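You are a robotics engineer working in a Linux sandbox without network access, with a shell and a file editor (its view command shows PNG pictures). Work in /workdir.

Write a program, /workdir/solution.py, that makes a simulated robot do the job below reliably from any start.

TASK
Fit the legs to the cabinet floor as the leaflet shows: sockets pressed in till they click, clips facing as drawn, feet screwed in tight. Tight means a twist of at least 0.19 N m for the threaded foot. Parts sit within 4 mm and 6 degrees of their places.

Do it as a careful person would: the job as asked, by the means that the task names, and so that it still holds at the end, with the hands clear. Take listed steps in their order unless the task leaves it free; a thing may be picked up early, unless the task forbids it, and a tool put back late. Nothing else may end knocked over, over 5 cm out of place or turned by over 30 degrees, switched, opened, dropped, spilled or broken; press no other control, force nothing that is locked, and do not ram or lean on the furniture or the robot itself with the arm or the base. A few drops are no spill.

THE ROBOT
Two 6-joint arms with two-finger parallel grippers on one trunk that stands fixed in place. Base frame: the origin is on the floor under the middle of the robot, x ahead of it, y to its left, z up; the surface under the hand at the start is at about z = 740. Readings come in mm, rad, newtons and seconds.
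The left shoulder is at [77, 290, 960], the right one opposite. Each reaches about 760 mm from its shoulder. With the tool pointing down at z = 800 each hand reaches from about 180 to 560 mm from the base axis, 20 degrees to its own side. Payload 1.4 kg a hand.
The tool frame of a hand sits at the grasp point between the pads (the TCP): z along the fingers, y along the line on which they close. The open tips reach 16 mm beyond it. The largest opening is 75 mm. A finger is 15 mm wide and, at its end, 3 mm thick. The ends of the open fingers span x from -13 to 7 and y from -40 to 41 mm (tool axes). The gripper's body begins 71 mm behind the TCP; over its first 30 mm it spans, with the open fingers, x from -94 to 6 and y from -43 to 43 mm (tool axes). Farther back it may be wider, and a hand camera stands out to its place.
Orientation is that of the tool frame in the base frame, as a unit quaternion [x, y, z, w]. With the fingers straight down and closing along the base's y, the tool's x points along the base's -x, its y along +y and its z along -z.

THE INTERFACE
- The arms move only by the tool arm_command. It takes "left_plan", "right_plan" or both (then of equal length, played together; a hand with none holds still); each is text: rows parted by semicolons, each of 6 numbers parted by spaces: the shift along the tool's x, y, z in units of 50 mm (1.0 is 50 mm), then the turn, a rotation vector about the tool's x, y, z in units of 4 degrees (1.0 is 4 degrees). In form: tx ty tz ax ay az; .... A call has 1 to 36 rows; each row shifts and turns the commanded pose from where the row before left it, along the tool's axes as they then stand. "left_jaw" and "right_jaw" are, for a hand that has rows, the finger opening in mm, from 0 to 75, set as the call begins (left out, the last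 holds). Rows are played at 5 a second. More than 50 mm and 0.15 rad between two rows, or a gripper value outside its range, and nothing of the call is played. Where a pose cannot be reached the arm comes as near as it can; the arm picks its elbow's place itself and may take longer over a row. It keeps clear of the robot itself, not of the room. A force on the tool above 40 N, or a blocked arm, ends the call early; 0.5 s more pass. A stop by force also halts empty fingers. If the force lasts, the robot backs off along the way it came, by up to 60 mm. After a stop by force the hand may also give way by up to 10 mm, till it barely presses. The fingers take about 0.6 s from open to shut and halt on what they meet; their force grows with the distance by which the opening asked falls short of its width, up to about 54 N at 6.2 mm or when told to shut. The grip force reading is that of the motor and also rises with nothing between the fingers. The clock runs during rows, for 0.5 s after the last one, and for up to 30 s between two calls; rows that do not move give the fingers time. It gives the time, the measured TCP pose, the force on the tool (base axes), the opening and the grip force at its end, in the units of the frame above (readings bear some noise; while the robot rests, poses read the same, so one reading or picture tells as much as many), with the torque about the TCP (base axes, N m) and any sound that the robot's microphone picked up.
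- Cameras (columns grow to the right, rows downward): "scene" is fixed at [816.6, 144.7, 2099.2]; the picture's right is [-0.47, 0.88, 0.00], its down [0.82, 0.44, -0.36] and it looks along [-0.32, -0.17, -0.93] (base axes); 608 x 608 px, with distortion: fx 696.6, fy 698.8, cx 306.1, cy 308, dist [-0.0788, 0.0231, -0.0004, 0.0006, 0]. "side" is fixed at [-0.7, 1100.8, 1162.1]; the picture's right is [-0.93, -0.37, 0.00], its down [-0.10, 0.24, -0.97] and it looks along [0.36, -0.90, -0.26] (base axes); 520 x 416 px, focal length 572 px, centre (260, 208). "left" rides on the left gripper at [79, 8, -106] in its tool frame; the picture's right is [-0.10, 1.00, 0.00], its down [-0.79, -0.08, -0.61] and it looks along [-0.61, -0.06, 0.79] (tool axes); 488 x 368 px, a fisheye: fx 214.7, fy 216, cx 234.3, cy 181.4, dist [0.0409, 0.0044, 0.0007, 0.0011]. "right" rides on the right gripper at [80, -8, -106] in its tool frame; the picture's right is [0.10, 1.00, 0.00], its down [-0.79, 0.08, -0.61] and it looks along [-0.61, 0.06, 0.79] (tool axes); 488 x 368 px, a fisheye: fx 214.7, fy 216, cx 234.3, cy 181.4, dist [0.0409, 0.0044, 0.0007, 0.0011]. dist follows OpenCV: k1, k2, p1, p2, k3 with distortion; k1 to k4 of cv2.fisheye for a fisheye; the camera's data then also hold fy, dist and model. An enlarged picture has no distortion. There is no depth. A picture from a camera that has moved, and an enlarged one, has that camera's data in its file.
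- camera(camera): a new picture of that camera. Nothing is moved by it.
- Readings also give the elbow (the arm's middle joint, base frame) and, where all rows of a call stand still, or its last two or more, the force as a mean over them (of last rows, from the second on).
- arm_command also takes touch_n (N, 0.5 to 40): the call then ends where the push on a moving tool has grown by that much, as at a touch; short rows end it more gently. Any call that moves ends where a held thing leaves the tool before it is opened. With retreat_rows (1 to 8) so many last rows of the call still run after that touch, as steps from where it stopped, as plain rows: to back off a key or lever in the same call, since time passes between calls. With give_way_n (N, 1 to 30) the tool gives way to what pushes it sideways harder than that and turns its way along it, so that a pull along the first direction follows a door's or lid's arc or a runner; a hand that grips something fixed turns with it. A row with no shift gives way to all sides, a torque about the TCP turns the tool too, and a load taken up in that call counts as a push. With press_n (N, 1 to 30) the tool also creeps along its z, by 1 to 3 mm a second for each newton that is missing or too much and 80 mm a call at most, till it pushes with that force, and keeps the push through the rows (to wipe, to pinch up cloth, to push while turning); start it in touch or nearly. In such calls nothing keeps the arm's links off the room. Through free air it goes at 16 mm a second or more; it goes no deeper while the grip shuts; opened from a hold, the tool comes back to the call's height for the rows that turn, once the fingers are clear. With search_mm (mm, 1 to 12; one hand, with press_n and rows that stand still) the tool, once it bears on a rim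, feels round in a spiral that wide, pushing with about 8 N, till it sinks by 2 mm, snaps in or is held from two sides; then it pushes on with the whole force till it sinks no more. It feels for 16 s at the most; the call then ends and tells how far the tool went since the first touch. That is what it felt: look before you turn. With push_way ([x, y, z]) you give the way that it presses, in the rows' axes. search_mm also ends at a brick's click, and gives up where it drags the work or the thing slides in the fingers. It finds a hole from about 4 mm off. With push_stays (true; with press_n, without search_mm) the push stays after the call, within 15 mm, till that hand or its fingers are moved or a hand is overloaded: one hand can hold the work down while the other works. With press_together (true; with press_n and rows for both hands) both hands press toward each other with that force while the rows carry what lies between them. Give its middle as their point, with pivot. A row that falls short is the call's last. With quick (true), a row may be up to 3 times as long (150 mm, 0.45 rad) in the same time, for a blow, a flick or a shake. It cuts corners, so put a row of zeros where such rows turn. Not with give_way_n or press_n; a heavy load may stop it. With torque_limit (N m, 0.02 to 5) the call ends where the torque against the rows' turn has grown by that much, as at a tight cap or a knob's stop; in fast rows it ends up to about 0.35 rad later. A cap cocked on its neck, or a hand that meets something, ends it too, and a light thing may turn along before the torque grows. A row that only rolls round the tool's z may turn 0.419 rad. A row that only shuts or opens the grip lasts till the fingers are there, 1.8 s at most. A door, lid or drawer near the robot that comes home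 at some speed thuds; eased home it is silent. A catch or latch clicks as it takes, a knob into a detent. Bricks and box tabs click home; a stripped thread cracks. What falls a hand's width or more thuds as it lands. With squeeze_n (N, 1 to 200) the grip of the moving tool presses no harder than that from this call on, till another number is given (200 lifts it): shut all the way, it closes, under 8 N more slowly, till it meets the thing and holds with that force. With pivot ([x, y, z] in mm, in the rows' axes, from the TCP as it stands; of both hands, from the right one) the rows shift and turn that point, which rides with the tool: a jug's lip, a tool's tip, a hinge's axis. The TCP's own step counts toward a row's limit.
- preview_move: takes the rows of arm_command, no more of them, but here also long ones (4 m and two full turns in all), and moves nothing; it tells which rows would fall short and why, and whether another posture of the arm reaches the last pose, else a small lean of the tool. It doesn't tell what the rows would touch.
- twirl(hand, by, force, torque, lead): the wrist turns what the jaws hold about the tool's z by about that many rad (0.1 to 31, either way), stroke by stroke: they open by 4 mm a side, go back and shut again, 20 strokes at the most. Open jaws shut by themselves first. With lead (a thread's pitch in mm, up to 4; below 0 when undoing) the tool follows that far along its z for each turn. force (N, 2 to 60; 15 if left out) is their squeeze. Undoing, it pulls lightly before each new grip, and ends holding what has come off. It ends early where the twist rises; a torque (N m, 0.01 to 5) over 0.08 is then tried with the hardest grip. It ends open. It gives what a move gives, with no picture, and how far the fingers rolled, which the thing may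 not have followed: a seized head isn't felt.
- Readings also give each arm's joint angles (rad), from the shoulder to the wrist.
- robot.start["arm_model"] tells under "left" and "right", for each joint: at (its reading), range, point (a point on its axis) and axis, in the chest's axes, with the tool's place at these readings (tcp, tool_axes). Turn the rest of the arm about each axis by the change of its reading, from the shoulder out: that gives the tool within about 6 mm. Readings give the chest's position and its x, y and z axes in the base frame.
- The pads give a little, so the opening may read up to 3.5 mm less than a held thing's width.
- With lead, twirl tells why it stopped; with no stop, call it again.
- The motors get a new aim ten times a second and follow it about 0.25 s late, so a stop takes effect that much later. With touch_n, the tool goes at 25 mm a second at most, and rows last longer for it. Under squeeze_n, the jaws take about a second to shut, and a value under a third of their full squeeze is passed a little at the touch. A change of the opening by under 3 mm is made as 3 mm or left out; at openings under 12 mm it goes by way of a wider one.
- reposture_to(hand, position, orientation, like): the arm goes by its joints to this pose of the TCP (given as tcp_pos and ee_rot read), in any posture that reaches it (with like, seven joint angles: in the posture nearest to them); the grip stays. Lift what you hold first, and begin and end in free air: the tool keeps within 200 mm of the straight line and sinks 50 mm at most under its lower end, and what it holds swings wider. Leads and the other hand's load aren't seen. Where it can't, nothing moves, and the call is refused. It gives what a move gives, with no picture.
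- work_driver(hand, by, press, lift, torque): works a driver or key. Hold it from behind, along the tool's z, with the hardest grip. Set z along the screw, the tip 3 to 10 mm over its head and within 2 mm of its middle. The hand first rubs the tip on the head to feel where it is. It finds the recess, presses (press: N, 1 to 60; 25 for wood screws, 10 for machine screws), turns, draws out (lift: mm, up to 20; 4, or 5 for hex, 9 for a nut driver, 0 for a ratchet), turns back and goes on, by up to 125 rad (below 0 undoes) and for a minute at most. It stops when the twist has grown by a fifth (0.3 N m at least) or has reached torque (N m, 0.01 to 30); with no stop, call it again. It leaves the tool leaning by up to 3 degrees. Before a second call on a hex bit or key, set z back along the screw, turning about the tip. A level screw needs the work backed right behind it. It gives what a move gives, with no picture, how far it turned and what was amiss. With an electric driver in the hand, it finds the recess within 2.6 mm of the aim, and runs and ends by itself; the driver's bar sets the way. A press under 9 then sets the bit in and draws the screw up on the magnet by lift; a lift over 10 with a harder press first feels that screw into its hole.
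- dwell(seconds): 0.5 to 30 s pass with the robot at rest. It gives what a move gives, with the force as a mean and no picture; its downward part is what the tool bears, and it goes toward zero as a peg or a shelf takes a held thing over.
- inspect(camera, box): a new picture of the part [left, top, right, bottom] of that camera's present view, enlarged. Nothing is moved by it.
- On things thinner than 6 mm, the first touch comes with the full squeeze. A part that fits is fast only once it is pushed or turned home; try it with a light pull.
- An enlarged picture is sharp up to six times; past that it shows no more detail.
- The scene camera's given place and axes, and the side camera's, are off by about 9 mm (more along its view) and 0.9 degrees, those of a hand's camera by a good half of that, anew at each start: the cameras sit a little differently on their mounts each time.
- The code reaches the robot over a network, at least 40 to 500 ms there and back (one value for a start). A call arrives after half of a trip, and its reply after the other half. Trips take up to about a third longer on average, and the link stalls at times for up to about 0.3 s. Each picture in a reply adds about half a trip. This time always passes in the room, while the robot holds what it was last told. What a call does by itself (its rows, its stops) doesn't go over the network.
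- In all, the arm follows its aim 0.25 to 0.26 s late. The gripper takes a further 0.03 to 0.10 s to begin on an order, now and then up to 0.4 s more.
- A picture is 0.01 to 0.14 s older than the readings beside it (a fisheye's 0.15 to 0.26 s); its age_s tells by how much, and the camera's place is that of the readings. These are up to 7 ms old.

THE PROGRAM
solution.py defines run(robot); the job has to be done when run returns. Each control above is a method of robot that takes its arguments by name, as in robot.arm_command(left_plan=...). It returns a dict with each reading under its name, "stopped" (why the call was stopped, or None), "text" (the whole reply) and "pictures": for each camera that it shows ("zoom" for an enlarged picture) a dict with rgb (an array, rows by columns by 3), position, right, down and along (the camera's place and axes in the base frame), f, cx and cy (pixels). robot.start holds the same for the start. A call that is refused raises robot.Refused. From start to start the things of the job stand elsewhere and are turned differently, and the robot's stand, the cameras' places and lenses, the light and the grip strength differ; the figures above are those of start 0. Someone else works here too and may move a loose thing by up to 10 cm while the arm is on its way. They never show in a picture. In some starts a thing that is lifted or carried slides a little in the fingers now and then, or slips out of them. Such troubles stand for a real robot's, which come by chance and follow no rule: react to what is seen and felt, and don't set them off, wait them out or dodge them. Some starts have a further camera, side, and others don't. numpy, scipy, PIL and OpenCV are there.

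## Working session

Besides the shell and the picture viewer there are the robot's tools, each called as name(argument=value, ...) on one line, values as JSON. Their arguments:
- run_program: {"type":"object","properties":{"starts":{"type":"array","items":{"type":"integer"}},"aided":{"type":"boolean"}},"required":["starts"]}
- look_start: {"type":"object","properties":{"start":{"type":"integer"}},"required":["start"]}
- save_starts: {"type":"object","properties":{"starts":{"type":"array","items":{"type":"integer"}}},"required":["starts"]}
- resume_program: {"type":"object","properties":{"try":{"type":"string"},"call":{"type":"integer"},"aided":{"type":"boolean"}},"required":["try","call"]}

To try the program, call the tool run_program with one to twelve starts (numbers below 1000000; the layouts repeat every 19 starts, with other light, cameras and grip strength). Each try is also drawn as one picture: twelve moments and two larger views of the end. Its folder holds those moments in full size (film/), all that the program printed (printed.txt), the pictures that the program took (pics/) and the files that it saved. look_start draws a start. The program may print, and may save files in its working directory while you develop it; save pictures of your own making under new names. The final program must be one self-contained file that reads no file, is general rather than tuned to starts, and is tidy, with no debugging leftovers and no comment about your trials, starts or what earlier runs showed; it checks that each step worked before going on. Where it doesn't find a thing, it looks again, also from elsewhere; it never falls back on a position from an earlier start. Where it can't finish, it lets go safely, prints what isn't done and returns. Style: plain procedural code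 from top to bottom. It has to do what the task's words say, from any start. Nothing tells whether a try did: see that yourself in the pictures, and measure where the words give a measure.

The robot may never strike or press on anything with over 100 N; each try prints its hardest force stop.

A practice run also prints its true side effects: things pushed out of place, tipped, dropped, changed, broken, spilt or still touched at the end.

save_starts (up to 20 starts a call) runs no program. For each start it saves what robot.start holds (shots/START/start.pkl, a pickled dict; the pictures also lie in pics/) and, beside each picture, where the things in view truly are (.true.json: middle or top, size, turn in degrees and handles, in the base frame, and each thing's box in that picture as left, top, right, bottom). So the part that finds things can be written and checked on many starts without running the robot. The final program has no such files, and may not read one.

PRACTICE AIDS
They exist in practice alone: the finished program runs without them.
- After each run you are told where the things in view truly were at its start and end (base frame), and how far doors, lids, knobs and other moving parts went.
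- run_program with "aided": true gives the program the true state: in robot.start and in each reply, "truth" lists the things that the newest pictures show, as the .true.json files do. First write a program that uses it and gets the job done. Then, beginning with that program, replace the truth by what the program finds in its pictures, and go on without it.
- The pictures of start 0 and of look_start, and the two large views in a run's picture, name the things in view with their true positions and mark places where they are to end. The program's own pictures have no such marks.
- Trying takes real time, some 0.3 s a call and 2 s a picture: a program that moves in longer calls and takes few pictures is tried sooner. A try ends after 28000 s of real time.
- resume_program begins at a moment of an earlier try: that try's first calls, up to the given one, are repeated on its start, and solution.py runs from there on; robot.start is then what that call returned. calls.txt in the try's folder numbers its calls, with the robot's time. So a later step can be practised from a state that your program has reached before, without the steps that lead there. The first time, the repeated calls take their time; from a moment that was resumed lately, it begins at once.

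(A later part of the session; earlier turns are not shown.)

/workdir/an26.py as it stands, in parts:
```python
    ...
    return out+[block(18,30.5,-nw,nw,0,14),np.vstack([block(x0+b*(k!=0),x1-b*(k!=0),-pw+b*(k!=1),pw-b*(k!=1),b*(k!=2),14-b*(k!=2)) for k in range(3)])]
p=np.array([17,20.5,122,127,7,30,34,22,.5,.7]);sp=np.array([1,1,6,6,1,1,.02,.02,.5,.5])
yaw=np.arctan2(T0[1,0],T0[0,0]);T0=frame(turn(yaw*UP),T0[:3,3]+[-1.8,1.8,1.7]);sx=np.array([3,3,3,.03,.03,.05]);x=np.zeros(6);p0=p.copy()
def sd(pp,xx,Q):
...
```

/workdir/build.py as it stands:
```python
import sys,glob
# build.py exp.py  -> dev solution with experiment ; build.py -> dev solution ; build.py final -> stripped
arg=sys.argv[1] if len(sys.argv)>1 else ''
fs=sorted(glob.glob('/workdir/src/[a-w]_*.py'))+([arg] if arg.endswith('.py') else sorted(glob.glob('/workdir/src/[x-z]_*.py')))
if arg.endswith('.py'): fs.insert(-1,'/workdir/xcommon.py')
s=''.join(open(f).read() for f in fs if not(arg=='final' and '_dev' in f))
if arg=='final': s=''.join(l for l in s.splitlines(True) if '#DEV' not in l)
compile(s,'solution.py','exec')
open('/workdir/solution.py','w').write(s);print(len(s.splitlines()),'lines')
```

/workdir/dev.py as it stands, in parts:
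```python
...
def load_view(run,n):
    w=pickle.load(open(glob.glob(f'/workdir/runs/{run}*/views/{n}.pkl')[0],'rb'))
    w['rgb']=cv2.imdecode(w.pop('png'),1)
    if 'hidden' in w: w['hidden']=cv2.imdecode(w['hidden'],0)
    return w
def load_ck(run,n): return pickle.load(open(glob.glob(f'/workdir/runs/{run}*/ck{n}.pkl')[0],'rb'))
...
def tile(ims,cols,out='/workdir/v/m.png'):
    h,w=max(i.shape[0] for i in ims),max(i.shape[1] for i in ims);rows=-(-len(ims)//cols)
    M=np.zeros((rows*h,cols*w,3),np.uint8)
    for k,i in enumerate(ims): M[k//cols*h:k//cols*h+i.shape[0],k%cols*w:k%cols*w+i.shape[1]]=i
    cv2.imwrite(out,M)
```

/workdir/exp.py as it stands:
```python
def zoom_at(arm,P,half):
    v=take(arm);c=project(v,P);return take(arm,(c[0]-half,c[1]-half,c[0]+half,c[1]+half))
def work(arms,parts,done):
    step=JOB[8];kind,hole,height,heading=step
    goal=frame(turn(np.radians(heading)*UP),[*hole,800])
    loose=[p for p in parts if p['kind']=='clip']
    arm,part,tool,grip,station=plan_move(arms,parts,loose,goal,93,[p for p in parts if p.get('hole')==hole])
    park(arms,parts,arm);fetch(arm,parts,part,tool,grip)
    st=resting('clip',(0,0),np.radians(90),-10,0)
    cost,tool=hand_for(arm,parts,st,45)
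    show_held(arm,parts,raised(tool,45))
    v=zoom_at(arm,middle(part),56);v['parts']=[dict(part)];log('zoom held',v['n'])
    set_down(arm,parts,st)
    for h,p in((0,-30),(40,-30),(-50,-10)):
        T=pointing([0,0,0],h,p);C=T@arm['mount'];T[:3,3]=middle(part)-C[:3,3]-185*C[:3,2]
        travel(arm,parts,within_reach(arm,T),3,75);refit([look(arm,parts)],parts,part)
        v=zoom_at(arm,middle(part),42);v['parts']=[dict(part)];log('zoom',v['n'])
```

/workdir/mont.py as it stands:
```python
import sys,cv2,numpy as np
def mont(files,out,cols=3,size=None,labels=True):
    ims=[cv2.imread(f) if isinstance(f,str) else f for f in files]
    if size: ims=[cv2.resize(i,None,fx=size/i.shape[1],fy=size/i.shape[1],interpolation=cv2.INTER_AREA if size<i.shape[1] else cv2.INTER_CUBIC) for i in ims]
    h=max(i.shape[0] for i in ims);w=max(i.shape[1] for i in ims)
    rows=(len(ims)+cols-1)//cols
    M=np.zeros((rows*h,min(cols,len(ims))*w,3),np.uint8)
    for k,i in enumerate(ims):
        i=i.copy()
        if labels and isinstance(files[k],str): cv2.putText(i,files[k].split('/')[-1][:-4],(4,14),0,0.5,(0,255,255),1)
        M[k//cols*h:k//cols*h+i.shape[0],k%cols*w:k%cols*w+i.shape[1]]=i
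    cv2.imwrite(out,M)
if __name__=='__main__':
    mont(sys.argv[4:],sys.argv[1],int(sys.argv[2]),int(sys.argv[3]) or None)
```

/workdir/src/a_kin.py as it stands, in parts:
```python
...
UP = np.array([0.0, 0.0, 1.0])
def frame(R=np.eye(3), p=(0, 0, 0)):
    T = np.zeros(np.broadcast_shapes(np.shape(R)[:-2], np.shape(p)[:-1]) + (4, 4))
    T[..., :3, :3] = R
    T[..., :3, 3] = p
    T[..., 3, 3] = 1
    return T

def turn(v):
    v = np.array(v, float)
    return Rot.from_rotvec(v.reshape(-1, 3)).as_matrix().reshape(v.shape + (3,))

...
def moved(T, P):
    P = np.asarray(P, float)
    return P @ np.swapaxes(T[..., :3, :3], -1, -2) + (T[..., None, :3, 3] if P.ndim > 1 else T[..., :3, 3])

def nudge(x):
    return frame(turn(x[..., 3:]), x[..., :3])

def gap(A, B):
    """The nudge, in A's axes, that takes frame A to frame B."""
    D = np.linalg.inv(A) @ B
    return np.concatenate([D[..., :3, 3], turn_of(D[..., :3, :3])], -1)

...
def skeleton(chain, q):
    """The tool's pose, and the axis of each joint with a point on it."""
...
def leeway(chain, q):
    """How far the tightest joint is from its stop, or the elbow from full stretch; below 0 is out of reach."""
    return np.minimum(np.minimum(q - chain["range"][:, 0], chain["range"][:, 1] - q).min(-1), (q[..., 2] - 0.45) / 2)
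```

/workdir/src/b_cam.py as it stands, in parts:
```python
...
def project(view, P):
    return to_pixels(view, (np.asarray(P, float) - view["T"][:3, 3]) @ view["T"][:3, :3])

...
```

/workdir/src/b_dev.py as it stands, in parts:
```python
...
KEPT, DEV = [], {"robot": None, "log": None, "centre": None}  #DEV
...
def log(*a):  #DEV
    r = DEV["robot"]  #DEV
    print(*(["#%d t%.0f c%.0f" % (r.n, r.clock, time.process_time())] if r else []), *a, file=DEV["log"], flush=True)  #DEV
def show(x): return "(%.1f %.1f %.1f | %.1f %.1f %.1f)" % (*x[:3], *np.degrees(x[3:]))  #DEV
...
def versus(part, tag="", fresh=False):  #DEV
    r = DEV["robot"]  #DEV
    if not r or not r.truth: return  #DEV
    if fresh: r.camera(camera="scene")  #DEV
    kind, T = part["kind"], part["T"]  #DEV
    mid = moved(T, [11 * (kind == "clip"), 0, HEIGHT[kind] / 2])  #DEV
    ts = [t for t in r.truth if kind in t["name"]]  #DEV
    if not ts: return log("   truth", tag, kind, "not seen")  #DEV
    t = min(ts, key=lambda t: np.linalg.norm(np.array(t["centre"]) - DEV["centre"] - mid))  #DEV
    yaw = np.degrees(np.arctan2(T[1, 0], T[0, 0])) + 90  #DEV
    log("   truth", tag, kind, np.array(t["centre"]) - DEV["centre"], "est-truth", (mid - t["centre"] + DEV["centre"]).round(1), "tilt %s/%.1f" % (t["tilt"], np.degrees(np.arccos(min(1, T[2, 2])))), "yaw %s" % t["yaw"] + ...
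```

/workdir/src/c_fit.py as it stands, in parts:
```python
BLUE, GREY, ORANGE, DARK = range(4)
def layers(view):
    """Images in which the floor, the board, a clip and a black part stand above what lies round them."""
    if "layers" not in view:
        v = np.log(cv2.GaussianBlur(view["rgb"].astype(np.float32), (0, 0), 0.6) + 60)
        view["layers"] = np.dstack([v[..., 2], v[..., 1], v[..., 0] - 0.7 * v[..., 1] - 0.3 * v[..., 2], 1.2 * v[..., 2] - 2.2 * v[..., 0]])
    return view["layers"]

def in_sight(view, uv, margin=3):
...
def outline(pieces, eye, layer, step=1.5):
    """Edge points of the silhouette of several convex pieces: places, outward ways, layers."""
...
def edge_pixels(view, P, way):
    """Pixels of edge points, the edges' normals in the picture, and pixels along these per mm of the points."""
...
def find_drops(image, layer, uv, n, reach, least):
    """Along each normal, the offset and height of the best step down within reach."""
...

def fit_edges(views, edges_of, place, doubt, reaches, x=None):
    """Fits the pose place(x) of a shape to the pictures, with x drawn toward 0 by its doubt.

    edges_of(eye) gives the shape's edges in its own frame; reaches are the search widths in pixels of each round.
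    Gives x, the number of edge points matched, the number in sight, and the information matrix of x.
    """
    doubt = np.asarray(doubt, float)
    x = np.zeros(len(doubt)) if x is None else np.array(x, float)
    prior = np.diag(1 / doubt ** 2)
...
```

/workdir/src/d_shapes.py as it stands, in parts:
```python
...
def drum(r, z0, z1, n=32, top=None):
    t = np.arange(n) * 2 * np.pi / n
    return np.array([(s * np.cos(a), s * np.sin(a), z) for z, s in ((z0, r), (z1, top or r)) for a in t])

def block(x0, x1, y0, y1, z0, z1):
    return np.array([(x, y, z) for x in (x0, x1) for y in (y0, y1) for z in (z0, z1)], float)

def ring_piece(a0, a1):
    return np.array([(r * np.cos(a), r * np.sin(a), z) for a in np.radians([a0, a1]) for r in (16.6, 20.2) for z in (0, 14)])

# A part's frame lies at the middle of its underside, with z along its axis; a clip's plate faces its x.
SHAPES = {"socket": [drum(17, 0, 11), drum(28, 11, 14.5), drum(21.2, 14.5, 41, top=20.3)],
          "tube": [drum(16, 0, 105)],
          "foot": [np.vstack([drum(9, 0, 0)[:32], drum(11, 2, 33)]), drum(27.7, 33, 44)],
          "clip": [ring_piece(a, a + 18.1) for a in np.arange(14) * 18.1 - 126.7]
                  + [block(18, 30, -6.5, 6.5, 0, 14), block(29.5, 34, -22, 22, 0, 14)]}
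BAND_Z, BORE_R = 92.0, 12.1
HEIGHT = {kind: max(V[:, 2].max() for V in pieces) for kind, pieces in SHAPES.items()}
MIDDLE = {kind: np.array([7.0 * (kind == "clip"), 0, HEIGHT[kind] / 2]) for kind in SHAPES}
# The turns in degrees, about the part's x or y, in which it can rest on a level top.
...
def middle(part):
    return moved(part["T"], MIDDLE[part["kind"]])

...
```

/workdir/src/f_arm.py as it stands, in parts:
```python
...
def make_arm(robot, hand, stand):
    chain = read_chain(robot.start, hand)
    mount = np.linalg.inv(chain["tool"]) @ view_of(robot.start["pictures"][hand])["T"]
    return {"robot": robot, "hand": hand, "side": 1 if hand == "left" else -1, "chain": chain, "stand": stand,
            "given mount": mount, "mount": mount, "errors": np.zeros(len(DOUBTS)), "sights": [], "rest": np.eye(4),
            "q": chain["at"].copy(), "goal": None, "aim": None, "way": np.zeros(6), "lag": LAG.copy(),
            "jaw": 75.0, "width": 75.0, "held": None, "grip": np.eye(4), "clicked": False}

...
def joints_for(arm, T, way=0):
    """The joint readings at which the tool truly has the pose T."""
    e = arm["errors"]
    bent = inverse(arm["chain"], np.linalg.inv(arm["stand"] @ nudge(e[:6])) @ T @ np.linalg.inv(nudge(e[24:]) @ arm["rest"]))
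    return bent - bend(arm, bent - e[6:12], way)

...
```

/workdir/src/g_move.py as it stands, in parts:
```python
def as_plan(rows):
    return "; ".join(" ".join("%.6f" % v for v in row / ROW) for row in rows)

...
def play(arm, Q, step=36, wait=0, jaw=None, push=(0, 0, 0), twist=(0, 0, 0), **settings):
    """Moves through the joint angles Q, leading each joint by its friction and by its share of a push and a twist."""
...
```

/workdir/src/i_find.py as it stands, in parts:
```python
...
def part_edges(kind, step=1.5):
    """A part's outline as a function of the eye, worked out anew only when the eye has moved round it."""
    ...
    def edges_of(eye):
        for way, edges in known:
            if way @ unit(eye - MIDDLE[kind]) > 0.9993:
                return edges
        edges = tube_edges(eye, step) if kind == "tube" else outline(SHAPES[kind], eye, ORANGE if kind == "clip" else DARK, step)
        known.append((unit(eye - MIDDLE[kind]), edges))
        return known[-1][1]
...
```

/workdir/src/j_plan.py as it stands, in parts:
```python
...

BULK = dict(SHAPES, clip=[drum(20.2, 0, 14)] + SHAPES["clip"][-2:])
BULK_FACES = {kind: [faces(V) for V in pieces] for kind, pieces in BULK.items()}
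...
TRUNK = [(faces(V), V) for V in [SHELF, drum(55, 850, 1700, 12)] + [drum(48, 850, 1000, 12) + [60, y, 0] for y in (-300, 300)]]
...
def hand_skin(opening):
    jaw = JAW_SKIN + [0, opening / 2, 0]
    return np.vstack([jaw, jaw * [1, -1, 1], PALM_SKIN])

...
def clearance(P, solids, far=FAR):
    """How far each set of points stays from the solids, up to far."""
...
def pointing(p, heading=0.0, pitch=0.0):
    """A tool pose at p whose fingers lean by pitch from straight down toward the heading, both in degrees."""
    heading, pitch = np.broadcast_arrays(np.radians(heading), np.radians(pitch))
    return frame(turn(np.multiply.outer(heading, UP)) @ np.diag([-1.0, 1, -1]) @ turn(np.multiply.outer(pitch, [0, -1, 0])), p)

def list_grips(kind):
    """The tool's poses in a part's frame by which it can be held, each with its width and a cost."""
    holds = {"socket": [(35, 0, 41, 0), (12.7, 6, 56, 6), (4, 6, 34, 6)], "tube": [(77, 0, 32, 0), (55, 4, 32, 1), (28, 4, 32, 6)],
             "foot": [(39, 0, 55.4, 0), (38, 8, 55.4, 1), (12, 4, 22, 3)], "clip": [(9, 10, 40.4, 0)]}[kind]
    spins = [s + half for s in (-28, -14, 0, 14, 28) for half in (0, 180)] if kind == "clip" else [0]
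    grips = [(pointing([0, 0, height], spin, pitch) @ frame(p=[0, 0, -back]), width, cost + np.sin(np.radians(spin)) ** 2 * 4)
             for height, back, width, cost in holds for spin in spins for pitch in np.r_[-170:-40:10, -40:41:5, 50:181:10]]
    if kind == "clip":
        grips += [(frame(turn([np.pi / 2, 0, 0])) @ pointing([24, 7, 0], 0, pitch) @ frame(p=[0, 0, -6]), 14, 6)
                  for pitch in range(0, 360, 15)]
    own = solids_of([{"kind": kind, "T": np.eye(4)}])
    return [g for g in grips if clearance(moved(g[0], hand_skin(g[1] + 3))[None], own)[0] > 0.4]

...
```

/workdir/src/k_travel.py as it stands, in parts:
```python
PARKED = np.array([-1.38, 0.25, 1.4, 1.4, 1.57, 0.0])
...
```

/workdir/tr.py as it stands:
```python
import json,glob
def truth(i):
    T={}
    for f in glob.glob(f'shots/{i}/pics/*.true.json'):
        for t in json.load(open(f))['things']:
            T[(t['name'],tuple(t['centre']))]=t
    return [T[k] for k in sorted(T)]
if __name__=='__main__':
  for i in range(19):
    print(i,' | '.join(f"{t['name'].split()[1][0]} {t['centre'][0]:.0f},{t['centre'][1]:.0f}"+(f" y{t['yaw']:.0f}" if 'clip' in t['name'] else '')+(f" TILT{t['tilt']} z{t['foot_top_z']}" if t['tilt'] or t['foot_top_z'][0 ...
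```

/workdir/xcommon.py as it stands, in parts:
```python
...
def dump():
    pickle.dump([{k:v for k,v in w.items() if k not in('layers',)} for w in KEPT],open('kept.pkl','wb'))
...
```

```bash
cd /workdir; sed -i 's/p=np.array(\[17,20.5,122,127,7,30,34,22,.5,.7\]);sp=np.array(\[1,1,6,6,1,1,.02,.02,.5,.5\])/p=np.array([17,20.5,122,125,7,31,35,22,.5,.4]);sp=np.array([1,1,6,6,1,1,1,1e-6,.5,.5])/' an26.py; python3 an26.py; sed 's/sx=np.array(\[3,3,3,.03,.03,.05\])/sx=np.array([3,3,3,.03,1e-6,.05])/' an26.py > /tmp/a.py; PYTHONPATH=. python3 /tmp/a.py; grep -h "truth refit clip" runs/029*/log.txt | cut -c1-130
```

```text
[ 17.11  20.63 122.65 116.56   6.88  30.93  35.9   22.     0.62   0.46] (-1.7 -2.0 -2.0 | 1.0 0.6 0.0) [0.31 0.71 1.6 ]
#262 t502 c1    truth refit clip [-85. 425. 759.] est-truth [-0.2 -1.6  0.2] tilt 0/0.0 yaw 175.0/175.7 [752.0, 766.0]
#264 t505 c1    truth refit clip [-85. 425. 759.] est-truth [-1.  -1.8  0.4] tilt 0/0.0 yaw 175.0/177.7 [752.0, 766.0]
#318 t594 c3    truth refit clip [-80.  72. 777.] est-truth [ 0.2 -0.6 -0.1] tilt 0/0.0 yaw -121.0/-121.6 [770.0, 784.0]
#320 t597 c3    truth refit clip [-80.  72. 777.] est-truth [ 0.5 -0.6 -0. ] tilt 0/0.0 yaw -121.0/-121.0 [770.0, 784.0]
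#322 t599 c3    truth refit clip [-80.  72. 777.] est-truth [ 0.4 -0.5 -0.1] tilt 0/0.0 yaw -121.0/-120.6 [770.0, 784.0]
#341 t636 c4    truth refit clip [-133.  361.  759.] est-truth [0.7 0.6 0.1] tilt 0/0.0 yaw -96.0/-95.7 [752.0, 766.0]
#343 t638 c4    truth refit clip [-133.  361.  759.] est-truth [0.6 0.3 0.4] tilt 0/0.0 yaw -96.0/-96.1 [752.0, 766.0]
#365 t685 c4    truth refit clip [ -50. -361.  759.] est-truth [ 1.7 -0.3  0.2] tilt 0/0.0 yaw -84.0/-83.5 [752.0, 766.0]
#367 t687 c4    truth refit clip [ -50. -361.  759.] est-truth [ 1.5 -0.5  0.7] tilt 0/0.0 yaw -84.0/-84.3 [752.0, 766.0]
#386 t725 c5    truth refit clip [-128. -358.  759.] est-truth [0.1 0.2 0.2] tilt 0/0.0 yaw -30.0/-29.8 [752.0, 766.0]
#388 t728 c5    truth refit clip [-128. -358.  759.] est-truth [0.5 0.4 0.6] tilt 0/0.0 yaw -30.0/-30.7 [752.0, 766.0]Traceback (most recent call last):
  File "/tmp/a.py", line 1, in <module>
    from dev import *
  File "/workdir/dev.py", line 2, in <module>
    for f in sorted(glob.glob('/workdir/src/[a-w]_*.py')): exec(compile(open(f).read(),f,'exec'))
                                                           ~~~~^^^^^^^^^^^^^^^^^^^^^^^^^^^^^^^^^^
  File "/workdir/src/a_kin.py", line 1, in <module>
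    import cv2
ModuleNotFoundError: No module named 'cv2'
```

```bash
cd /workdir; python3 - <<'E'
import re
s=open('src/d_shapes.py').read()
s=s.replace('''def ring_piece(a0, a1):
    return np.array([(r * np.cos(a), r * np.sin(a), z) for a in np.radians([a0, a1]) for r in (16.6, 20.2) for z in (0, 14)])
''','''def bevelled(x0, x1, y0, y1, z0, z1):
    return np.vstack([block(x0 + a, x1 - a, y0 + b, y1 - b, z0 + c, z1 - c) for a, b, c in 0.6 - 0.6 * np.eye(3)])

def ring_piece(a0, a1):
    return np.array([(r * np.cos(a), r * np.sin(a), z) for a in np.radians([a0, a1]) for r in (17.3, 20.6) for z in (0, 14)])
''')
s=s.replace('''[ring_piece(a, a + 18.1) for a in np.arange(14) * 18.1 - 126.7]
                  + [block(18, 30, -6.5, 6.5, 0, 14), block(29.5, 34, -22, 22, 0, 14)]}''','''[ring_piece(a, a + 17.5) for a in np.arange(14) * 17.5 - 122.5]
                  + [block(18.5, 31.5, -6.8, 6.8, 0, 14), bevelled(30.8, 35.5, -22, 22, 0, 14)]}''')
s=s.replace('7.0 * (kind == "clip")','8.0 * (kind == "clip")')
open('src/d_shapes.py','w').write(s)
s=open('src/j_plan.py').read().replace('drum(20.2, 0, 14)','drum(20.6, 0, 14)').replace('(9, 10, 40.4, 0)','(9, 10, 41.2, 0)').replace('pointing([24, 7, 0]','pointing([25, 7, 0]');open('src/j_plan.py','w').write(s)
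s=open('src/b_dev.py').read().replace('11 * (kind','12 * (kind');open('src/b_dev.py','w').write(s)
s=open('dev.py').read().replace('p-11*','p-12*');open('dev.py','w').write(s)
E
grep -h -A1 " held (" runs/029*/log.txt | grep "truth held clip" | cut -c1-130
cat > an27.py <<'E'
from dev import *
import re
L=[('029',l) for l in open(glob.glob('runs/029*/log.txt')[0])]+[('032',l) for l in open('runs/032_start14/log.txt')]
for run,l in L:
    if 'truth held clip' not in l: continue
    n=int(l.split()[0][1:]);c=np.array(re.search(r'clip \[(.*?)\]',l).group(1).split(),float);yaw=np.radians(float(re.search(r'yaw (.*?)/',l).group(1))-90)
    T=frame(turn(yaw*UP));T[:3,3]=c-moved(T,[12,0,7]);v=load_view(run,n)
    arms=load_ck('026_start14',257)[0];a=min(arms,key=lambda a:np.linalg.norm((v['T']@np.linalg.inv(a['mount']))[:3,3]-T[:3,3]-[0,0,19]));tool=v['T']@np.linalg.inv(a['mount']);g=np.linalg.inv(tool)@T
    for dt in(0.07,0.015):
        x,m,s,H=fit_edges([v],part_edges('clip',1.),lambda x:tool@nudge(x)@g,[2.5,1,2.5,.012,dt,.15],(10,7,5,3,2,2))
        print(n,show(x),m,s,end='  |  ')
    print(re.search(r'tilt (\S+)/',l).group(1))
E
python3 an27.py
```

```text
#271 t519 c1    truth held clip [ 88. 176. 909.] est-truth [-2.2 -4.4 -0.8] tilt 1/0.5 yaw 166.0/179.5 [902.0, 917.0]
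#281 t535 c1    truth held clip [ 86. 179. 912.] est-truth [-2.  -4.8 -1.1] tilt 1/0.4 yaw 167.0/-179.8 [905.0, 919.0]
#289 t546 c2    truth held clip [ 88. 178. 913.] est-truth [-2.4 -5.  -1.2] tilt 0/0.5 yaw 167.0/179.9 [906.0, 920.0]
#297 t557 c2    truth held clip [ 86. 178. 913.] est-truth [-1.7 -4.6 -1.3] tilt 1/0.3 yaw 167.0/180.0 [906.0, 920.0]
#309 t581 c2    truth held clip [-82.  79. 817.] est-truth [ 0.1 -1.3  0.7] tilt 1/3.5 yaw -133.0/-131.9 [810.0, 825.0]
#329 t614 c3    truth held clip [ 84. 173. 911.] est-truth [ 0.8 -2.3 -3. ] tilt 0/4.8 yaw -179.0/-178.3 [904.0, 919.0]
#350 t653 c4    truth held clip [-56. 158. 911.] est-truth [ 1.2 -0.6  0.5] tilt 1/0.5 yaw -180.0/-179.3 [904.0, 919.0]
#374 t702 c5    truth held clip [-97.  73. 922.] est-truth [1.5 0.6 0.2] tilt 2/8.1 yaw -87.0/-87.5 [914.0, 930.0]
#402 t748 c5    truth held clip [ -97. -100.  937.] est-truth [1.  0.2 1.7] tilt 0/6.8 yaw -87.0/-87.7 [930.0, 945.0]
271 (-1.3 1.2 1.6 | 0.1 -3.4 -1.1) 131 230  |  271 (-1.5 1.3 2.4 | -0.3 -1.9 -1.1) 132 227  |  1
281 (-1.5 1.2 1.1 | 0.4 -3.5 -0.5) 118 225  |  281 (-1.7 1.4 2.2 | 0.1 -1.9 -0.6) 129 223  |  1
289 (-2.0 0.9 2.2 | 0.0 -3.0 -0.4) 124 225  |  289 (-2.0 0.9 2.6 | -0.3 -1.6 -0.3) 131 229  |  0
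297 (-1.4 1.5 1.7 | 0.2 -3.5 -0.3) 124 225  |  297 (-1.7 1.5 2.9 | -0.1 -1.8 -0.2) 123 226  |  1
309 (-0.9 -1.2 -0.4 | 0.5 -3.6 0.3) 189 217  |  309 (-1.4 -1.2 0.9 | 0.5 -1.9 0.2) 195 225  |  1
329 (-0.9 0.7 -0.4 | -0.2 -5.5 -0.3) 127 222  |  329 (-1.7 1.4 2.2 | -0.2 -0.4 -1.7) 112 221  |  0
350 (-0.9 0.9 0.7 | 0.7 -1.4 0.8) 154 227  |  350 (-1.3 0.9 1.3 | 0.6 -0.4 0.8) 146 229  |  1
374 (-1.7 0.5 1.6 | 0.2 -5.2 1.1) 183 211  |  374 (-2.4 0.2 3.6 | 0.3 -1.8 1.8) 163 209  |  2
402 (-1.1 0.2 -0.3 | -0.3 -5.1 0.6) 196 217  |  402 (-2.1 0.2 1.7 | 0.4 -2.7 1.1) 196 226  |  0
271 (-1.4 2.0 2.1 | -0.0 -2.9 -0.2) 188 227  |  271 (-1.6 1.8 2.9 | 0.0 -1.5 0.1) 190 220  |  1
```

```bash
cd /workdir; cat > an28.py <<'E'
from dev import *
v=load_view('032',273);w=load_view('032',272);T0=v['parts'][0]['T']
yaw=np.arctan2(T0[1,0],T0[0,0]);T=frame(turn(np.radians(87)*UP));T[:3,3]=np.array([-15,3,819])-moved(T,[12,0,7])
a=load_ck('026_start14',257)[0][0];tool=w['T']@np.linalg.inv(a['mount']);g=np.linalg.inv(tool)@T
ims=[]
for u,re,k in((w,(10,7,5,3,2,2),4),(v,(20,14,10,7,5,3,3),1)):
    x,m,s,H=fit_edges([u],part_edges('clip',.7),lambda x:tool@nudge(x)@g,[2.5,1,2.5,.012,.07,.15],re)
    uv,n,off,h=u['fit'];ok=(h>0)&(abs(off)<2.5)
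    print(show(x),m,s,'mean off %.2f'%off[ok].mean())
    T1=tool@nudge(x)@g
    if k==1: Tz=T1
for u,k in((w,8),(v,2)):
    P,way,layer=outline([moved(Tz,V) for V in SHAPES['clip']],u['T'][:3,3],ORANGE,.7);uv,n,G=edge_pixels(u,P,way);off,h=find_drops(layers(u),layer,uv,n,2.5 if k==8 else 8,.06)
    im=cv2.resize((255*(u['rgb'][...,::-1]/255.)**.7).astype(np.uint8),None,fx=k,fy=k,interpolation=cv2.INTER_CUBIC)
    for p,q,hh in zip(uv,uv+off[:,None]*n,h):
        cv2.circle(im,tuple(np.round((p+.5)*k-.5).astype(int)),1,(0,255,0),-1)
        if hh>0: cv2.circle(im,tuple(np.round((q+.5)*k-.5).astype(int)),1,(255,0,0),-1)
    c=(uv.mean(0)*k).astype(int);ims.append(im[c[1]-330:c[1]+380,c[0]-350:c[0]+350])
tile(ims,2)
E
python3 an28.py
```

```text
(-1.5 2.0 2.6 | -0.0 -2.5 -0.3) 346 427 mean off -0.09
(-0.7 2.3 0.8 | 0.6 -0.0 -0.1) 326 423 mean off 0.11
```

View /workdir/v/m.png

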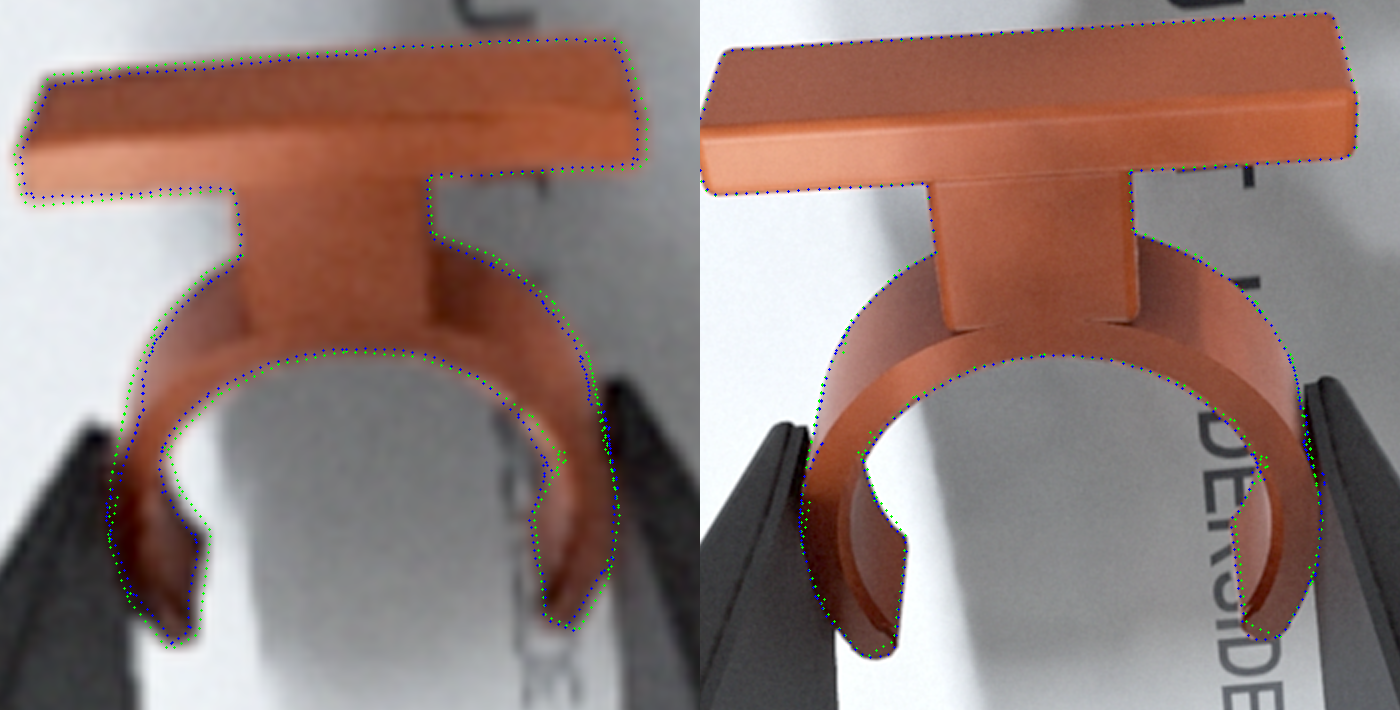

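```bash
cd /workdir; rm exp.py
cat tight.py; grep -n "strokes" runs/029*/log.txt; python3 tight.py 029 0 600 | cut -c1-150 | head -40
```

```text
# tight.py run a b : compact view of screwing log
import sys,re,glob
L=open(glob.glob(f'/workdir/runs/{sys.argv[1]}*/log.txt')[0]).read().split('\n');a,b=int(sys.argv[2]),int(sys.argv[3])
out=[]
for l in L:
    m=re.match(r'#(\d+) t\d+ c\d+ +(.*)',l)
    if not m or not a<=int(m[1])<=b: continue
    t=m[2]
    if re.match('turn|tight|lean [lr]',t):
        g=re.match(r'(.*?) [lr] (\[.*?\]) F (\[.*?\]) Q \[.*?, .*?, (.*?)\] w (\S+)(.*)',t);out.append('%s %s %s F%s Qz %s %s'%(m[1],g[1],g[2],[round(x) for x in eval(g[3])],g[4],'BLK' if 'blocked' in g[6] else g[6][:30]))
    elif t.startswith('truth') and out and re.match('truth (turn|tight| |after)',t):
        g=re.search(r'(foot|tube|clip|socket) (\[.*?\]).*tilt (\d+)/.*yaw (-?\d+).*?\[(\d+)',t)
        if g: out[-1]+=' | %s %s t%s y%s'%(g[1][0],g[5] if g[1] in('foot','socket') else '',g[3],g[4])
print('\n'.join(out))
530:#694 t1235 c20 strokes left 17 pitch 5
870:#1019 t1823 c30 strokes right 17 pitch 0
969:#1148 t2092 c32 strokes left 17 pitch 0
```

```bash
cd /workdir; python3 tight.py 029 694 830 | cut -c1-120; python3 tight.py 029 1090 1150 | cut -c1-120
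```

```text
700 turn [ 85.4 159.6 884.7] F[3, -2, 14] Qz 0.1    | f 859 t1 y131 | t  t1 y-145
707 turn [ 83.2 159.7 886. ] F[4, -3, 16] Qz 0.07    | f 856 t2 y-29 | t  t2 y-158
714 turn [ 85.7 159.4 886. ] F[2, -2, 14] Qz 0.07    | f 855 t1 y171 | t  t1 y-168
721 turn [ 83.5 159.2 885.4] F[3, -3, 16] Qz 0.09    | f 853 t1 y11 | t  t1 y-179
728 turn [ 83.3 159.5 885.3] F[3, -3, 16] Qz 0.07    | f 851 t2 y-149 | t  t2 y171
735 turn [ 85.4 159.7 884.5] F[3, -3, 15] Qz 0.06    | f 850 t1 y51 | t  t1 y159
742 turn [ 83.5 159.2 885.5] F[3, -3, 16] Qz 0.04    | f 848 t2 y-109 | t  t2 y150
749 turn [ 84.1 159.1 886.8] F[3, -2, 16] Qz 0.08    | f 848 t2 y91 | t  t2 y4
755 lean [ 85.2 156.  887.2] F[4, -4, 8] Qz -0.01 BLK
757 tight [ 87.4 152.6 887.6] F[6, -4, 7] Qz -0.11 BLK | f 847 t4 y84 | t  t4 y0
760 tight [ 87.7 151.5 887.4] F[5, -2, 7] Qz -0.18 BLK | f 846 t5 y78 | t  t5 y-2
763 tight [ 88.  151.2 887.2] F[5, -3, 8] Qz -0.13 BLK | f 846 t5 y72 | t  t5 y-4
766 tight [ 88.3 151.3 887.2] F[3, -1, 8] Qz -0.18 BLK | f 846 t5 y66 | t  t5 y-7
774 lean [ 88.3 154.5 890.8] F[6, -2, 8] Qz 0.05 BLK
776 tight [ 90.2 151.6 890.6] F[6, -3, 7] Qz -0.13 BLK | f 847 t5 y47 | t  t5 y-26
779 tight [ 90.5 150.  890.3] F[6, -3, 8] Qz -0.17 BLK | f 846 t6 y42 | t  t6 y-29
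782 tight [ 90.8 148.6 890.6] F[4, -1, 7] Qz -0.2 BLK | f 846 t6 y37 | t  t6 y-31
785 tight [ 90.5 148.5 890.1] F[1, 0, 7] Qz -0.23 BLK | f 846 t6 y31 | t  t6 y-35
793 lean [ 87.4 155.  889.9] F[6, -2, 8] Qz 0.01 BLK
795 tight [ 89.5 151.6 889.4] F[6, -3, 8] Qz -0.15 BLK | f 846 t5 y6 | t  t5 y-61
798 tight [ 89.6 149.3 889.3] F[5, -3, 7] Qz -0.18 BLK | f 846 t6 y0 | t  t6 y-66
801 tight [ 89.5 149.1 889.4] F[5, -3, 9] Qz -0.17 BLK | f 846 t6 y-5 | t  t6 y-72
804 tight [ 89.5 148.6 889.3] F[3, 0, 7] Qz -0.2 BLK | f 846 t6 y-11 | t  t6 y-77 | s 759 t0 y9 | t  t0 y-96 | f 849 t0 
1095 lean [  91.4 -164.9  883.6] F[-7, 2, 35] Qz 0.1   
1096 tight [  92.4 -164.9  883.6] F[-6, 1, 36] Qz 0.41    | f 846 t5 y53 | t  t5 y43
1098 tight [  92.7 -164.7  883.7] F[-7, 2, 37] Qz 0.45    | f 846 t5 y43 | t  t5 y33
1100 tight [  92.6 -164.7  884.1] F[-8, 1, 37] Qz 0.51    | f 846 t5 y33 | t  t5 y26
1102 tight [  93.1 -165.   883.9] F[-8, 1, 37] Qz 0.45    | f 846 t5 y23 | t  t5 y18
1109 lean [  92.2 -165.2  883.7] F[-8, 2, 36] Qz 0.13   
1110 tight [  92.9 -165.2  883.6] F[-6, 1, 35] Qz 0.49    | f 846 t5 y13 | t  t5 y8
1112 tight [  93.3 -165.   883.8] F[-7, 1, 36] Qz 0.49    | f 846 t5 y3 | t  t5 y-2
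1114 tight [  92.8 -165.1  883.9] F[-6, 2, 36] Qz 0.42    | f 846 t5 y-8 | t  t5 y-12
1116 tight [  93.1 -165.4  884. ] F[-7, 2, 36] Qz 0.48    | f 846 t5 y-17 | t  t5 y-22 | s 759 t0 y-56 | t  t0 y-25 | f 
```

```bash
cd /workdir; python3 - <<'E'
from dev import *
v=load_view('032',273);w=load_view('032',272);print(show(gap(w['T'],v['T'])),v['c'],v['f'],project(w,middle(v['parts'][0])))
E
cat runs/032_start14/calls.txt | tail -4 | cut -c1-200
```

```text
(0.1 -0.0 -0.0 | -0.0 0.0 -0.0) [271.8 391. ] [868.7 868.7] [228.35 147.3 ]
270 520.5 s arm_command
271 520.8 s camera
272 521.3 s camera
273 521.6 s inspect
```

```bash
cd /workdir; cp -r src src_old_ctx6; python3 - <<'E'
s=open('src/c_fit.py').read()
a=s.index('def fit_edges')
s=s[:a]+'''def fit_edges(views, edges_of, place, doubt, reaches, x=None, blur=0.0):
    """Fits the pose place(x) of a shape to the pictures, with x drawn toward 0 by its doubt.

    edges_of(eye) gives the shape's edges in its own frame; reaches are the search widths in pixels of each round;
    blur is how many pixels the whole outline may seem swollen or shrunk.
    Gives x, the number of edge points matched, the number in sight, and the information matrix of x.
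    """
    doubt = np.asarray(doubt, float)
    x = np.append(np.zeros(len(doubt)) if x is None else x, 0.0)
    prior = np.diag(np.append(1 / doubt ** 2, 1))
    for reach in reaches:
        T = place(x[:-1])
        slopes = [(place(x[:-1] + e) - T) / e.sum() for e in np.diag(1e-3 * doubt)]
        found = []
        for view in views:
            P, way, layer = edges_of(moved(np.linalg.inv(T), view["T"][:3, 3]))
            uv, n, G = edge_pixels(view, moved(T, P), way @ T[:3, :3].T)
            ok = in_sight(view, uv)
            if ok.any():
                uv = uv + blur * x[-1] * n
                offset, height = find_drops(layers(view), layer[ok], uv[ok], n[ok], reach, 0.06)
                J = np.stack([np.sum(G[ok] * moved(S, P[ok]), 1) for S in slopes], 1)
                found.append(np.column_stack([offset, height, J, np.full(len(J), blur)]))
                view["fit"] = (uv[ok], n[ok], offset, height)  #DEV
        if not found:
            return x[:-1], 0, 0, prior[:-1, :-1]
        found = np.vstack(found)
        offset, height, J = found[:, 0], found[:, 1], found[:, 2:]
        scale = max(0.45 * reach, 0.9)
        d = np.zeros(len(x))
        for s in (2 * scale, 1.4 * scale, scale, scale):
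            w = np.minimum(height / 0.2, 1) * np.maximum(0, 1 - ((offset - J @ d) / s) ** 2) ** 2 / scale ** 2
            H = J.T @ (J * w[:, None]) + prior
            d = np.linalg.solve(H, J.T @ (w * offset) - prior @ x)
        x = x + d
    DEV["swell"] = blur * x[-1]  #DEV
    return x[:-1], int(np.sum((height > 0) & (np.abs(offset - J @ d) < scale))), len(offset), H[:-1, :-1]
'''
open('src/c_fit.py','w').write(s)
s=open('an27.py').read().replace("for dt in(0.07,0.015)","for dt in(0.07,0.02)").replace("(10,7,5,3,2,2))","(10,7,5,3,2,2),None,0.5)").replace("m,s,end","m,s,'%.2f'%DEV['swell'],end")
open('an27.py','w').write(s)
E
python3 an27.py
```

```text
271 (-1.1 1.1 1.2 | -0.1 -1.5 -0.8) 129 225 -0.43  |  271 (-0.9 1.1 0.9 | -0.1 -0.6 -0.7) 130 223 -0.64  |  1
281 (-1.1 1.0 0.3 | 0.4 -1.5 -0.1) 138 214 -0.64  |  281 (-1.0 1.0 0.4 | 0.1 -0.5 -0.1) 132 215 -0.82  |  1
289 (-1.5 0.7 1.2 | -0.1 -1.1 -0.1) 131 224 -0.55  |  289 (-1.4 0.7 1.1 | -0.2 -0.6 -0.1) 131 226 -0.60  |  0
297 (-1.0 1.2 0.7 | 0.2 -1.5 0.1) 138 214 -0.64  |  297 (-0.9 1.2 0.6 | 0.1 -0.6 0.1) 136 215 -0.82  |  1
309 (-1.1 -1.2 0.1 | 0.5 -4.3 0.2) 196 224 0.17  |  309 (-1.1 -1.2 0.2 | 0.6 -1.8 0.3) 194 222 -0.18  |  1
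329 (-0.7 0.7 -0.7 | -0.1 -1.2 -0.1) 157 219 -0.94  |  329 (-0.7 0.7 -0.6 | -0.1 -0.7 -0.0) 159 220 -1.02  |  0
350 (-0.8 1.0 -0.0 | 0.5 -0.5 0.6) 158 227 -0.27  |  350 (-0.9 1.0 0.0 | 0.5 -0.2 0.6) 156 227 -0.29  |  1
374 (-0.6 0.4 -0.5 | -0.8 -2.8 0.6) 199 208 -0.64  |  374 (-0.4 0.3 -0.7 | -0.8 -1.7 0.5) 198 203 -0.78  |  2
402 (-0.9 0.2 -0.8 | -0.4 -3.0 0.5) 212 222 -0.38  |  402 (-0.9 0.2 -1.0 | -0.4 -1.4 0.4) 209 221 -0.63  |  0
271 (-1.2 1.9 1.7 | -0.2 -1.6 0.1) 180 220 -0.30  |  271 (-1.2 1.9 1.7 | -0.3 -1.1 0.2) 184 220 -0.38  |  1
```

```bash
cd /workdir; n=$(grep -n "met something" runs/029*/log.txt | head -1 | cut -d: -f1); sed -n "$((n-16)),$((n+1))p" runs/029*/log.txt | cut -c1-210
```

```text
#2062 t3604 c65   refit (9.9 1.3 -0.4 | -0.0 0.0 -0.0) 0.48
#2062 t3604 c65    truth refit foot [-65. -63. 792.] est-truth [-2.8 -0.1 -0.4] tilt 0/0.0 yaw -58.0 [770.0, 814.0]
#2062 t3604 c65 CHECKPOINT 2062 done 15
#2062 t3604 c66   plan 5.2
#2062 t3604 c66 MOVE ('foot', (-85.0, -160.0), 0, 0) right [-68. -63. 792.] pitch 5 w 55.4 
#2064 t3606 c66   look 229/250 (2.2 1.2 3.6 | 0.7 -0.5 -0.0) (0.5 0.0 0.8 | 0.1 -0.1 0.0)
#2064 t3606 c66   refit (0.2 -0.2 -0.6 | -0.0 0.0 -0.0) 0.49
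#2064 t3606 c66    truth refit foot [-65. -63. 792.] est-truth [-2.6 -0.2 -1. ] tilt 0/0.0 yaw -58.0 [770.0, 814.0]
#2066 t3608 c66   look 192/215 (2.5 0.6 1.5 | 0.2 -1.2 0.1) (0.2 0.1 -0.4 | -0.1 -0.1 0.1)
#2066 t3608 c66   refit (0.5 0.1 -0.3 | 0.0 0.0 -0.0) 0.43
#2066 t3608 c66    truth refit foot [-65. -63. 792.] est-truth [-2.2  0.2 -1.2] tilt 0/0.0 yaw -58.0 [770.0, 814.0]
#2067 t3611 c66   settle 9.3 [ 4. -7. 42. 25.  6.  5.]
#2069 t3615 c66   settle 9.0 [ 4. -7. 40. 22.  3.  7.]
#2071 t3618 c66   settle 8.4 [ 5. -3. 37. 23.  4.  7.]
#2073 t3622 c66   settle 7.6 [  5. -10.  38.  24.   2.   6.]
#2075 t3626 c66 down 5.2 r [-59.8 -57.4 812.9] F [-0.17, 0.97, 2.38] Q [-0.01, 0.05, 0.01] w 71.5  
#2075 t3626 c66 SETBACK the fingers met something beside a foot
#2086 t3643 c66   look 253/259 (2.6 -1.0 0.4 | -0.1 -0.1 0.2) (0.7 -0.1 0.2 | -0.0 0.1 0.1)
```

```bash
cd /workdir; grep -h "robot's body" runs/02[5-9]*/log.txt runs/03*/log.txt | cut -c1-330 | awk 'NR%6==1' | head -8; grep -l "preview_move" x*.py an*.py 2>/dev/null; python3 - <<'E'
from dev import *
arms,parts,_,_=load_ck('026_start14',257)
for a in arms: print(a['hand'],a['chain']['upright'][2].round(),a['chain']['upright'][0][:3,3].round())
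E
```

```text
#389 t729 c5 STOP None ["right hand out of reach, approached as far as the arm can: row 1 (row 1: the arm would meet the robot's body; short by 8.0 mm and 0.017 rad)"]
left [[  60.  300.  919.]
 [  80.  300.  960.]
 [  80.  300. 1224.]
 [  20.  300. 1469.]
 [ -20.  300. 1543.]
 [  20.  265. 1543.]] [  64.  134. 1543.]
right [[  60. -300.  919.]
 [  80. -300.  960.]
 [  80. -300. 1224.]
 [  20. -300. 1469.]
 [ -19. -300. 1543.]
 [  20. -265. 1543.]] [  64. -134. 1543.]
```

```bash
cd /workdir; cat > x11.py <<'E'
def run(robot):
    import os,pickle
    k=int(os.getcwd().split('start')[-1].split('_')[0].split('/')[0]) if 'start' in os.getcwd() else int(robot.start['left_tcp_pos'][0])
    arms=[make_arm(robot,h,np.eye(4)) for h in('left','right')]
    for a in arms: play(a,[PARKED],jaw=75)
    rng=np.random.default_rng(k);out=[];solids=TRUNK
    for a in arms:
        s=a['side'];play(a,[joints_for(a,pointing([330,s*230,960],0,0))],wait=2)
        A=skeleton(a['chain'],a['aim'])[0]
        N=20000;P=np.column_stack([rng.uniform(150,360,N),s*rng.uniform(-60,520,N),rng.uniform(760,980,N)])
        T=pointing(P,rng.uniform(-140,140,N),rng.uniform(-40,70,N));Q=joints_for(a,T);ok=leeway(a['chain'],Q)>0.07;T,Q=T[ok],Q[ok]
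        room=clearance(moved(T,hand_skin(75)),solids,200.);i=np.flatnonzero((room>0)&((room<45)|(Q[:,2]>2.3)&(room<120)))[:260]
        for t,q in zip(T[i],Q[i]):
            try: r=robot.preview_move(**{a['hand']+'_plan':as_plan([gap(A,t)])})['text']
            except robot.Refused as e: r='REFUSED '+str(e)
            out.append((a['hand'],t,q,r))
        play(a,[PARKED])
    pickle.dump(out,open('prev.pkl','wb'))
E
cat xcommon.py | head -20; python3 build.py x11.py
```

```text
import os
OFF={0:(100,0),1:(0,0),2:(50,-50),3:(0,0),4:(50,150),5:(50,-50),6:(100,0),7:(150,50),8:(0,0),9:(100,50),10:(50,0),11:(100,150),12:(150,50),13:(150,0),14:(0,0),15:(0,50),16:(150,150),17:(50,50),18:(0,100)}
def centre(i): return np.array([335+OFF[i%19][0],-105+OFF[i%19][1],0.])
def dn(p,yaw=0,pitch=0): return frame(turn([0,0,np.radians(yaw)])@np.diag([-1.,1,-1])@turn([0,-np.radians(pitch),0]),p)
class Spy:
    def __init__(s,r): s.r=r;s.start=r.start;s.n=0;s.truth=r.start.get('truth');s.Refused=r.Refused
    def __getattr__(s,k):
        def f(**a):
            s.n+=1;o=getattr(s.r,k)(**a)
            if o.get('truth'): s.truth=o['truth']
            return o
        return f
def near(rb,c,kind,p,fresh=True):
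    if fresh: rb.camera(camera='scene')
    ts=[t for t in rb.truth if kind in t['name']]
    t=min(ts,key=lambda t:np.linalg.norm(np.array(t['centre'])-c-p))
    return np.array(t['centre'])-c,t['tilt'],t['yaw'],t['foot_top_z']
def go(arm,T,**k):
    q=joints_for(arm,T)
1504 lines
```

run_program(starts=[14,6])

```text
start 14: the program ran to its end; ended at 160 s after 528 calls; force stops 0; side effects: none; picture: runs/033_start14/film.png
truly, at the start (base frame, mm): leg tube middle [392.0, 312.0, 804.0], turned -91.0 degrees; leg tube middle [378.0, -367.0, 804.0], turned -90.0 degrees; leg tube middle [444.0, 157.0, 804.0], turned -90.0 degrees; leg tube middle [444.0, -367.0, 804.0], turned -90.0 degrees; kickboard clip middle [202.0, 256.0, 759.0], turned -96.0 degrees; kickboard clip middle [207.0, -463.0, 759.0], turned -30.0 degrees; kickboard clip middle [250.0, 320.0, 759.0], turned 175.0 degrees; kickboard clip middle [285.0, -466.0, 759.0], turned -84.0 degrees; leg socket middle [215.0, 167.0, 772.0], turned -90.0 degrees; threaded foot middle [374.0, 206.0, 774.0], turned -91.0 degrees; leg socket middle [215.0, -377.0, 772.0], turned -90.0 degrees; threaded foot middle [372.0, -450.0, 774.0], turned -90.0 degrees; leg socket middle [278.0, 244.0, 772.0], turned 80.0 degrees; threaded foot middle [455.0, 240.0, 774.0], turned -90.0 degrees; leg socket middle [300.0, -377.0, 772.0], turned -90.0 degrees; threaded foot middle [455.0, -450.0, 774.0], turned -90.0 degrees
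truly, at the end (base frame, mm): leg tube middle [392.0, 312.0, 804.0], turned -91.0 degrees; leg tube middle [378.0, -367.0, 804.0], turned -90.0 degrees; leg tube middle [444.0, 157.0, 804.0], turned -90.0 degrees; leg tube middle [444.0, -367.0, 804.0], turned -90.0 degrees; kickboard clip middle [202.0, 256.0, 759.0], turned -96.0 degrees; kickboard clip middle [207.0, -463.0, 759.0], turned -30.0 degrees; kickboard clip middle [250.0, 320.0, 759.0], turned 175.0 degrees; kickboard clip middle [285.0, -466.0, 759.0], turned -84.0 degrees; leg socket middle [215.0, 167.0, 772.0], turned -90.0 degrees; threaded foot middle [374.0, 206.0, 774.0], turned -91.0 degrees; leg socket middle [215.0, -377.0, 772.0], turned -90.0 degrees; threaded foot middle [372.0, -450.0, 774.0], turned -90.0 degrees; leg socket middle [278.0, 244.0, 772.0], turned 80.0 degrees; threaded foot middle [455.0, 240.0, 774.0], turned -90.0 degrees; leg socket middle [300.0, -377.0, 772.0], turned -90.0 degrees; threaded foot middle [455.0, -450.0, 774.0], turned -90.0 degrees

start 6: the program ran to its end; ended at 193 s after 528 calls; force stops 0; side effects: none; picture: runs/033_start6/film.png
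truly, at the start (base frame, mm): leg tube middle [517.0, 329.0, 804.0], turned -80.0 degrees; leg tube middle [478.0, -367.0, 804.0], turned -90.0 degrees; leg tube middle [463.0, 300.0, 804.0], turned -9.0 degrees; leg tube middle [544.0, -367.0, 804.0], turned -90.0 degrees; kickboard clip middle [302.0, 256.0, 759.0], turned -96.0 degrees; kickboard clip middle [302.0, -465.0, 759.0], turned -92.0 degrees; kickboard clip middle [399.0, 262.0, 759.0], turned -13.0 degrees; kickboard clip middle [385.0, -466.0, 759.0], turned -84.0 degrees; leg socket middle [315.0, 167.0, 772.0], turned -90.0 degrees; threaded foot middle [472.0, 240.0, 774.0], turned -90.0 degrees; leg socket middle [315.0, -377.0, 772.0], turned -90.0 degrees; threaded foot middle [472.0, -450.0, 774.0], turned -90.0 degrees; leg socket middle [400.0, 167.0, 772.0], turned -90.0 degrees; threaded foot middle [555.0, 240.0, 774.0], turned -90.0 degrees; leg socket middle [400.0, -377.0, 772.0], turned -90.0 degrees; threaded foot middle [555.0, -450.0, 774.0], turned -90.0 degrees
truly, at the end (base frame, mm): leg tube middle [517.0, 329.0, 804.0], turned -80.0 degrees; leg tube middle [478.0, -367.0, 804.0], turned -90.0 degrees; leg tube middle [463.0, 300.0, 804.0], turned -9.0 degrees; leg tube middle [544.0, -367.0, 804.0], turned -90.0 degrees; kickboard clip middle [302.0, 256.0, 759.0], turned -96.0 degrees; kickboard clip middle [302.0, -465.0, 759.0], turned -92.0 degrees; kickboard clip middle [399.0, 262.0, 759.0], turned -13.0 degrees; kickboard clip middle [385.0, -466.0, 759.0], turned -84.0 degrees; leg socket middle [315.0, 167.0, 772.0], turned -90.0 degrees; threaded foot middle [472.0, 240.0, 774.0], turned -90.0 degrees; leg socket middle [315.0, -377.0, 772.0], turned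 -90.0 degrees; threaded foot middle [472.0, -450.0, 774.0], turned -90.0 degrees; leg socket middle [400.0, 167.0, 772.0], turned -90.0 degrees; threaded foot middle [555.0, 240.0, 774.0], turned -90.0 degrees; leg socket middle [400.0, -377.0, 772.0], turned -90.0 degrees; threaded foot middle [555.0, -450.0, 774.0], turned -90.0 degrees
```

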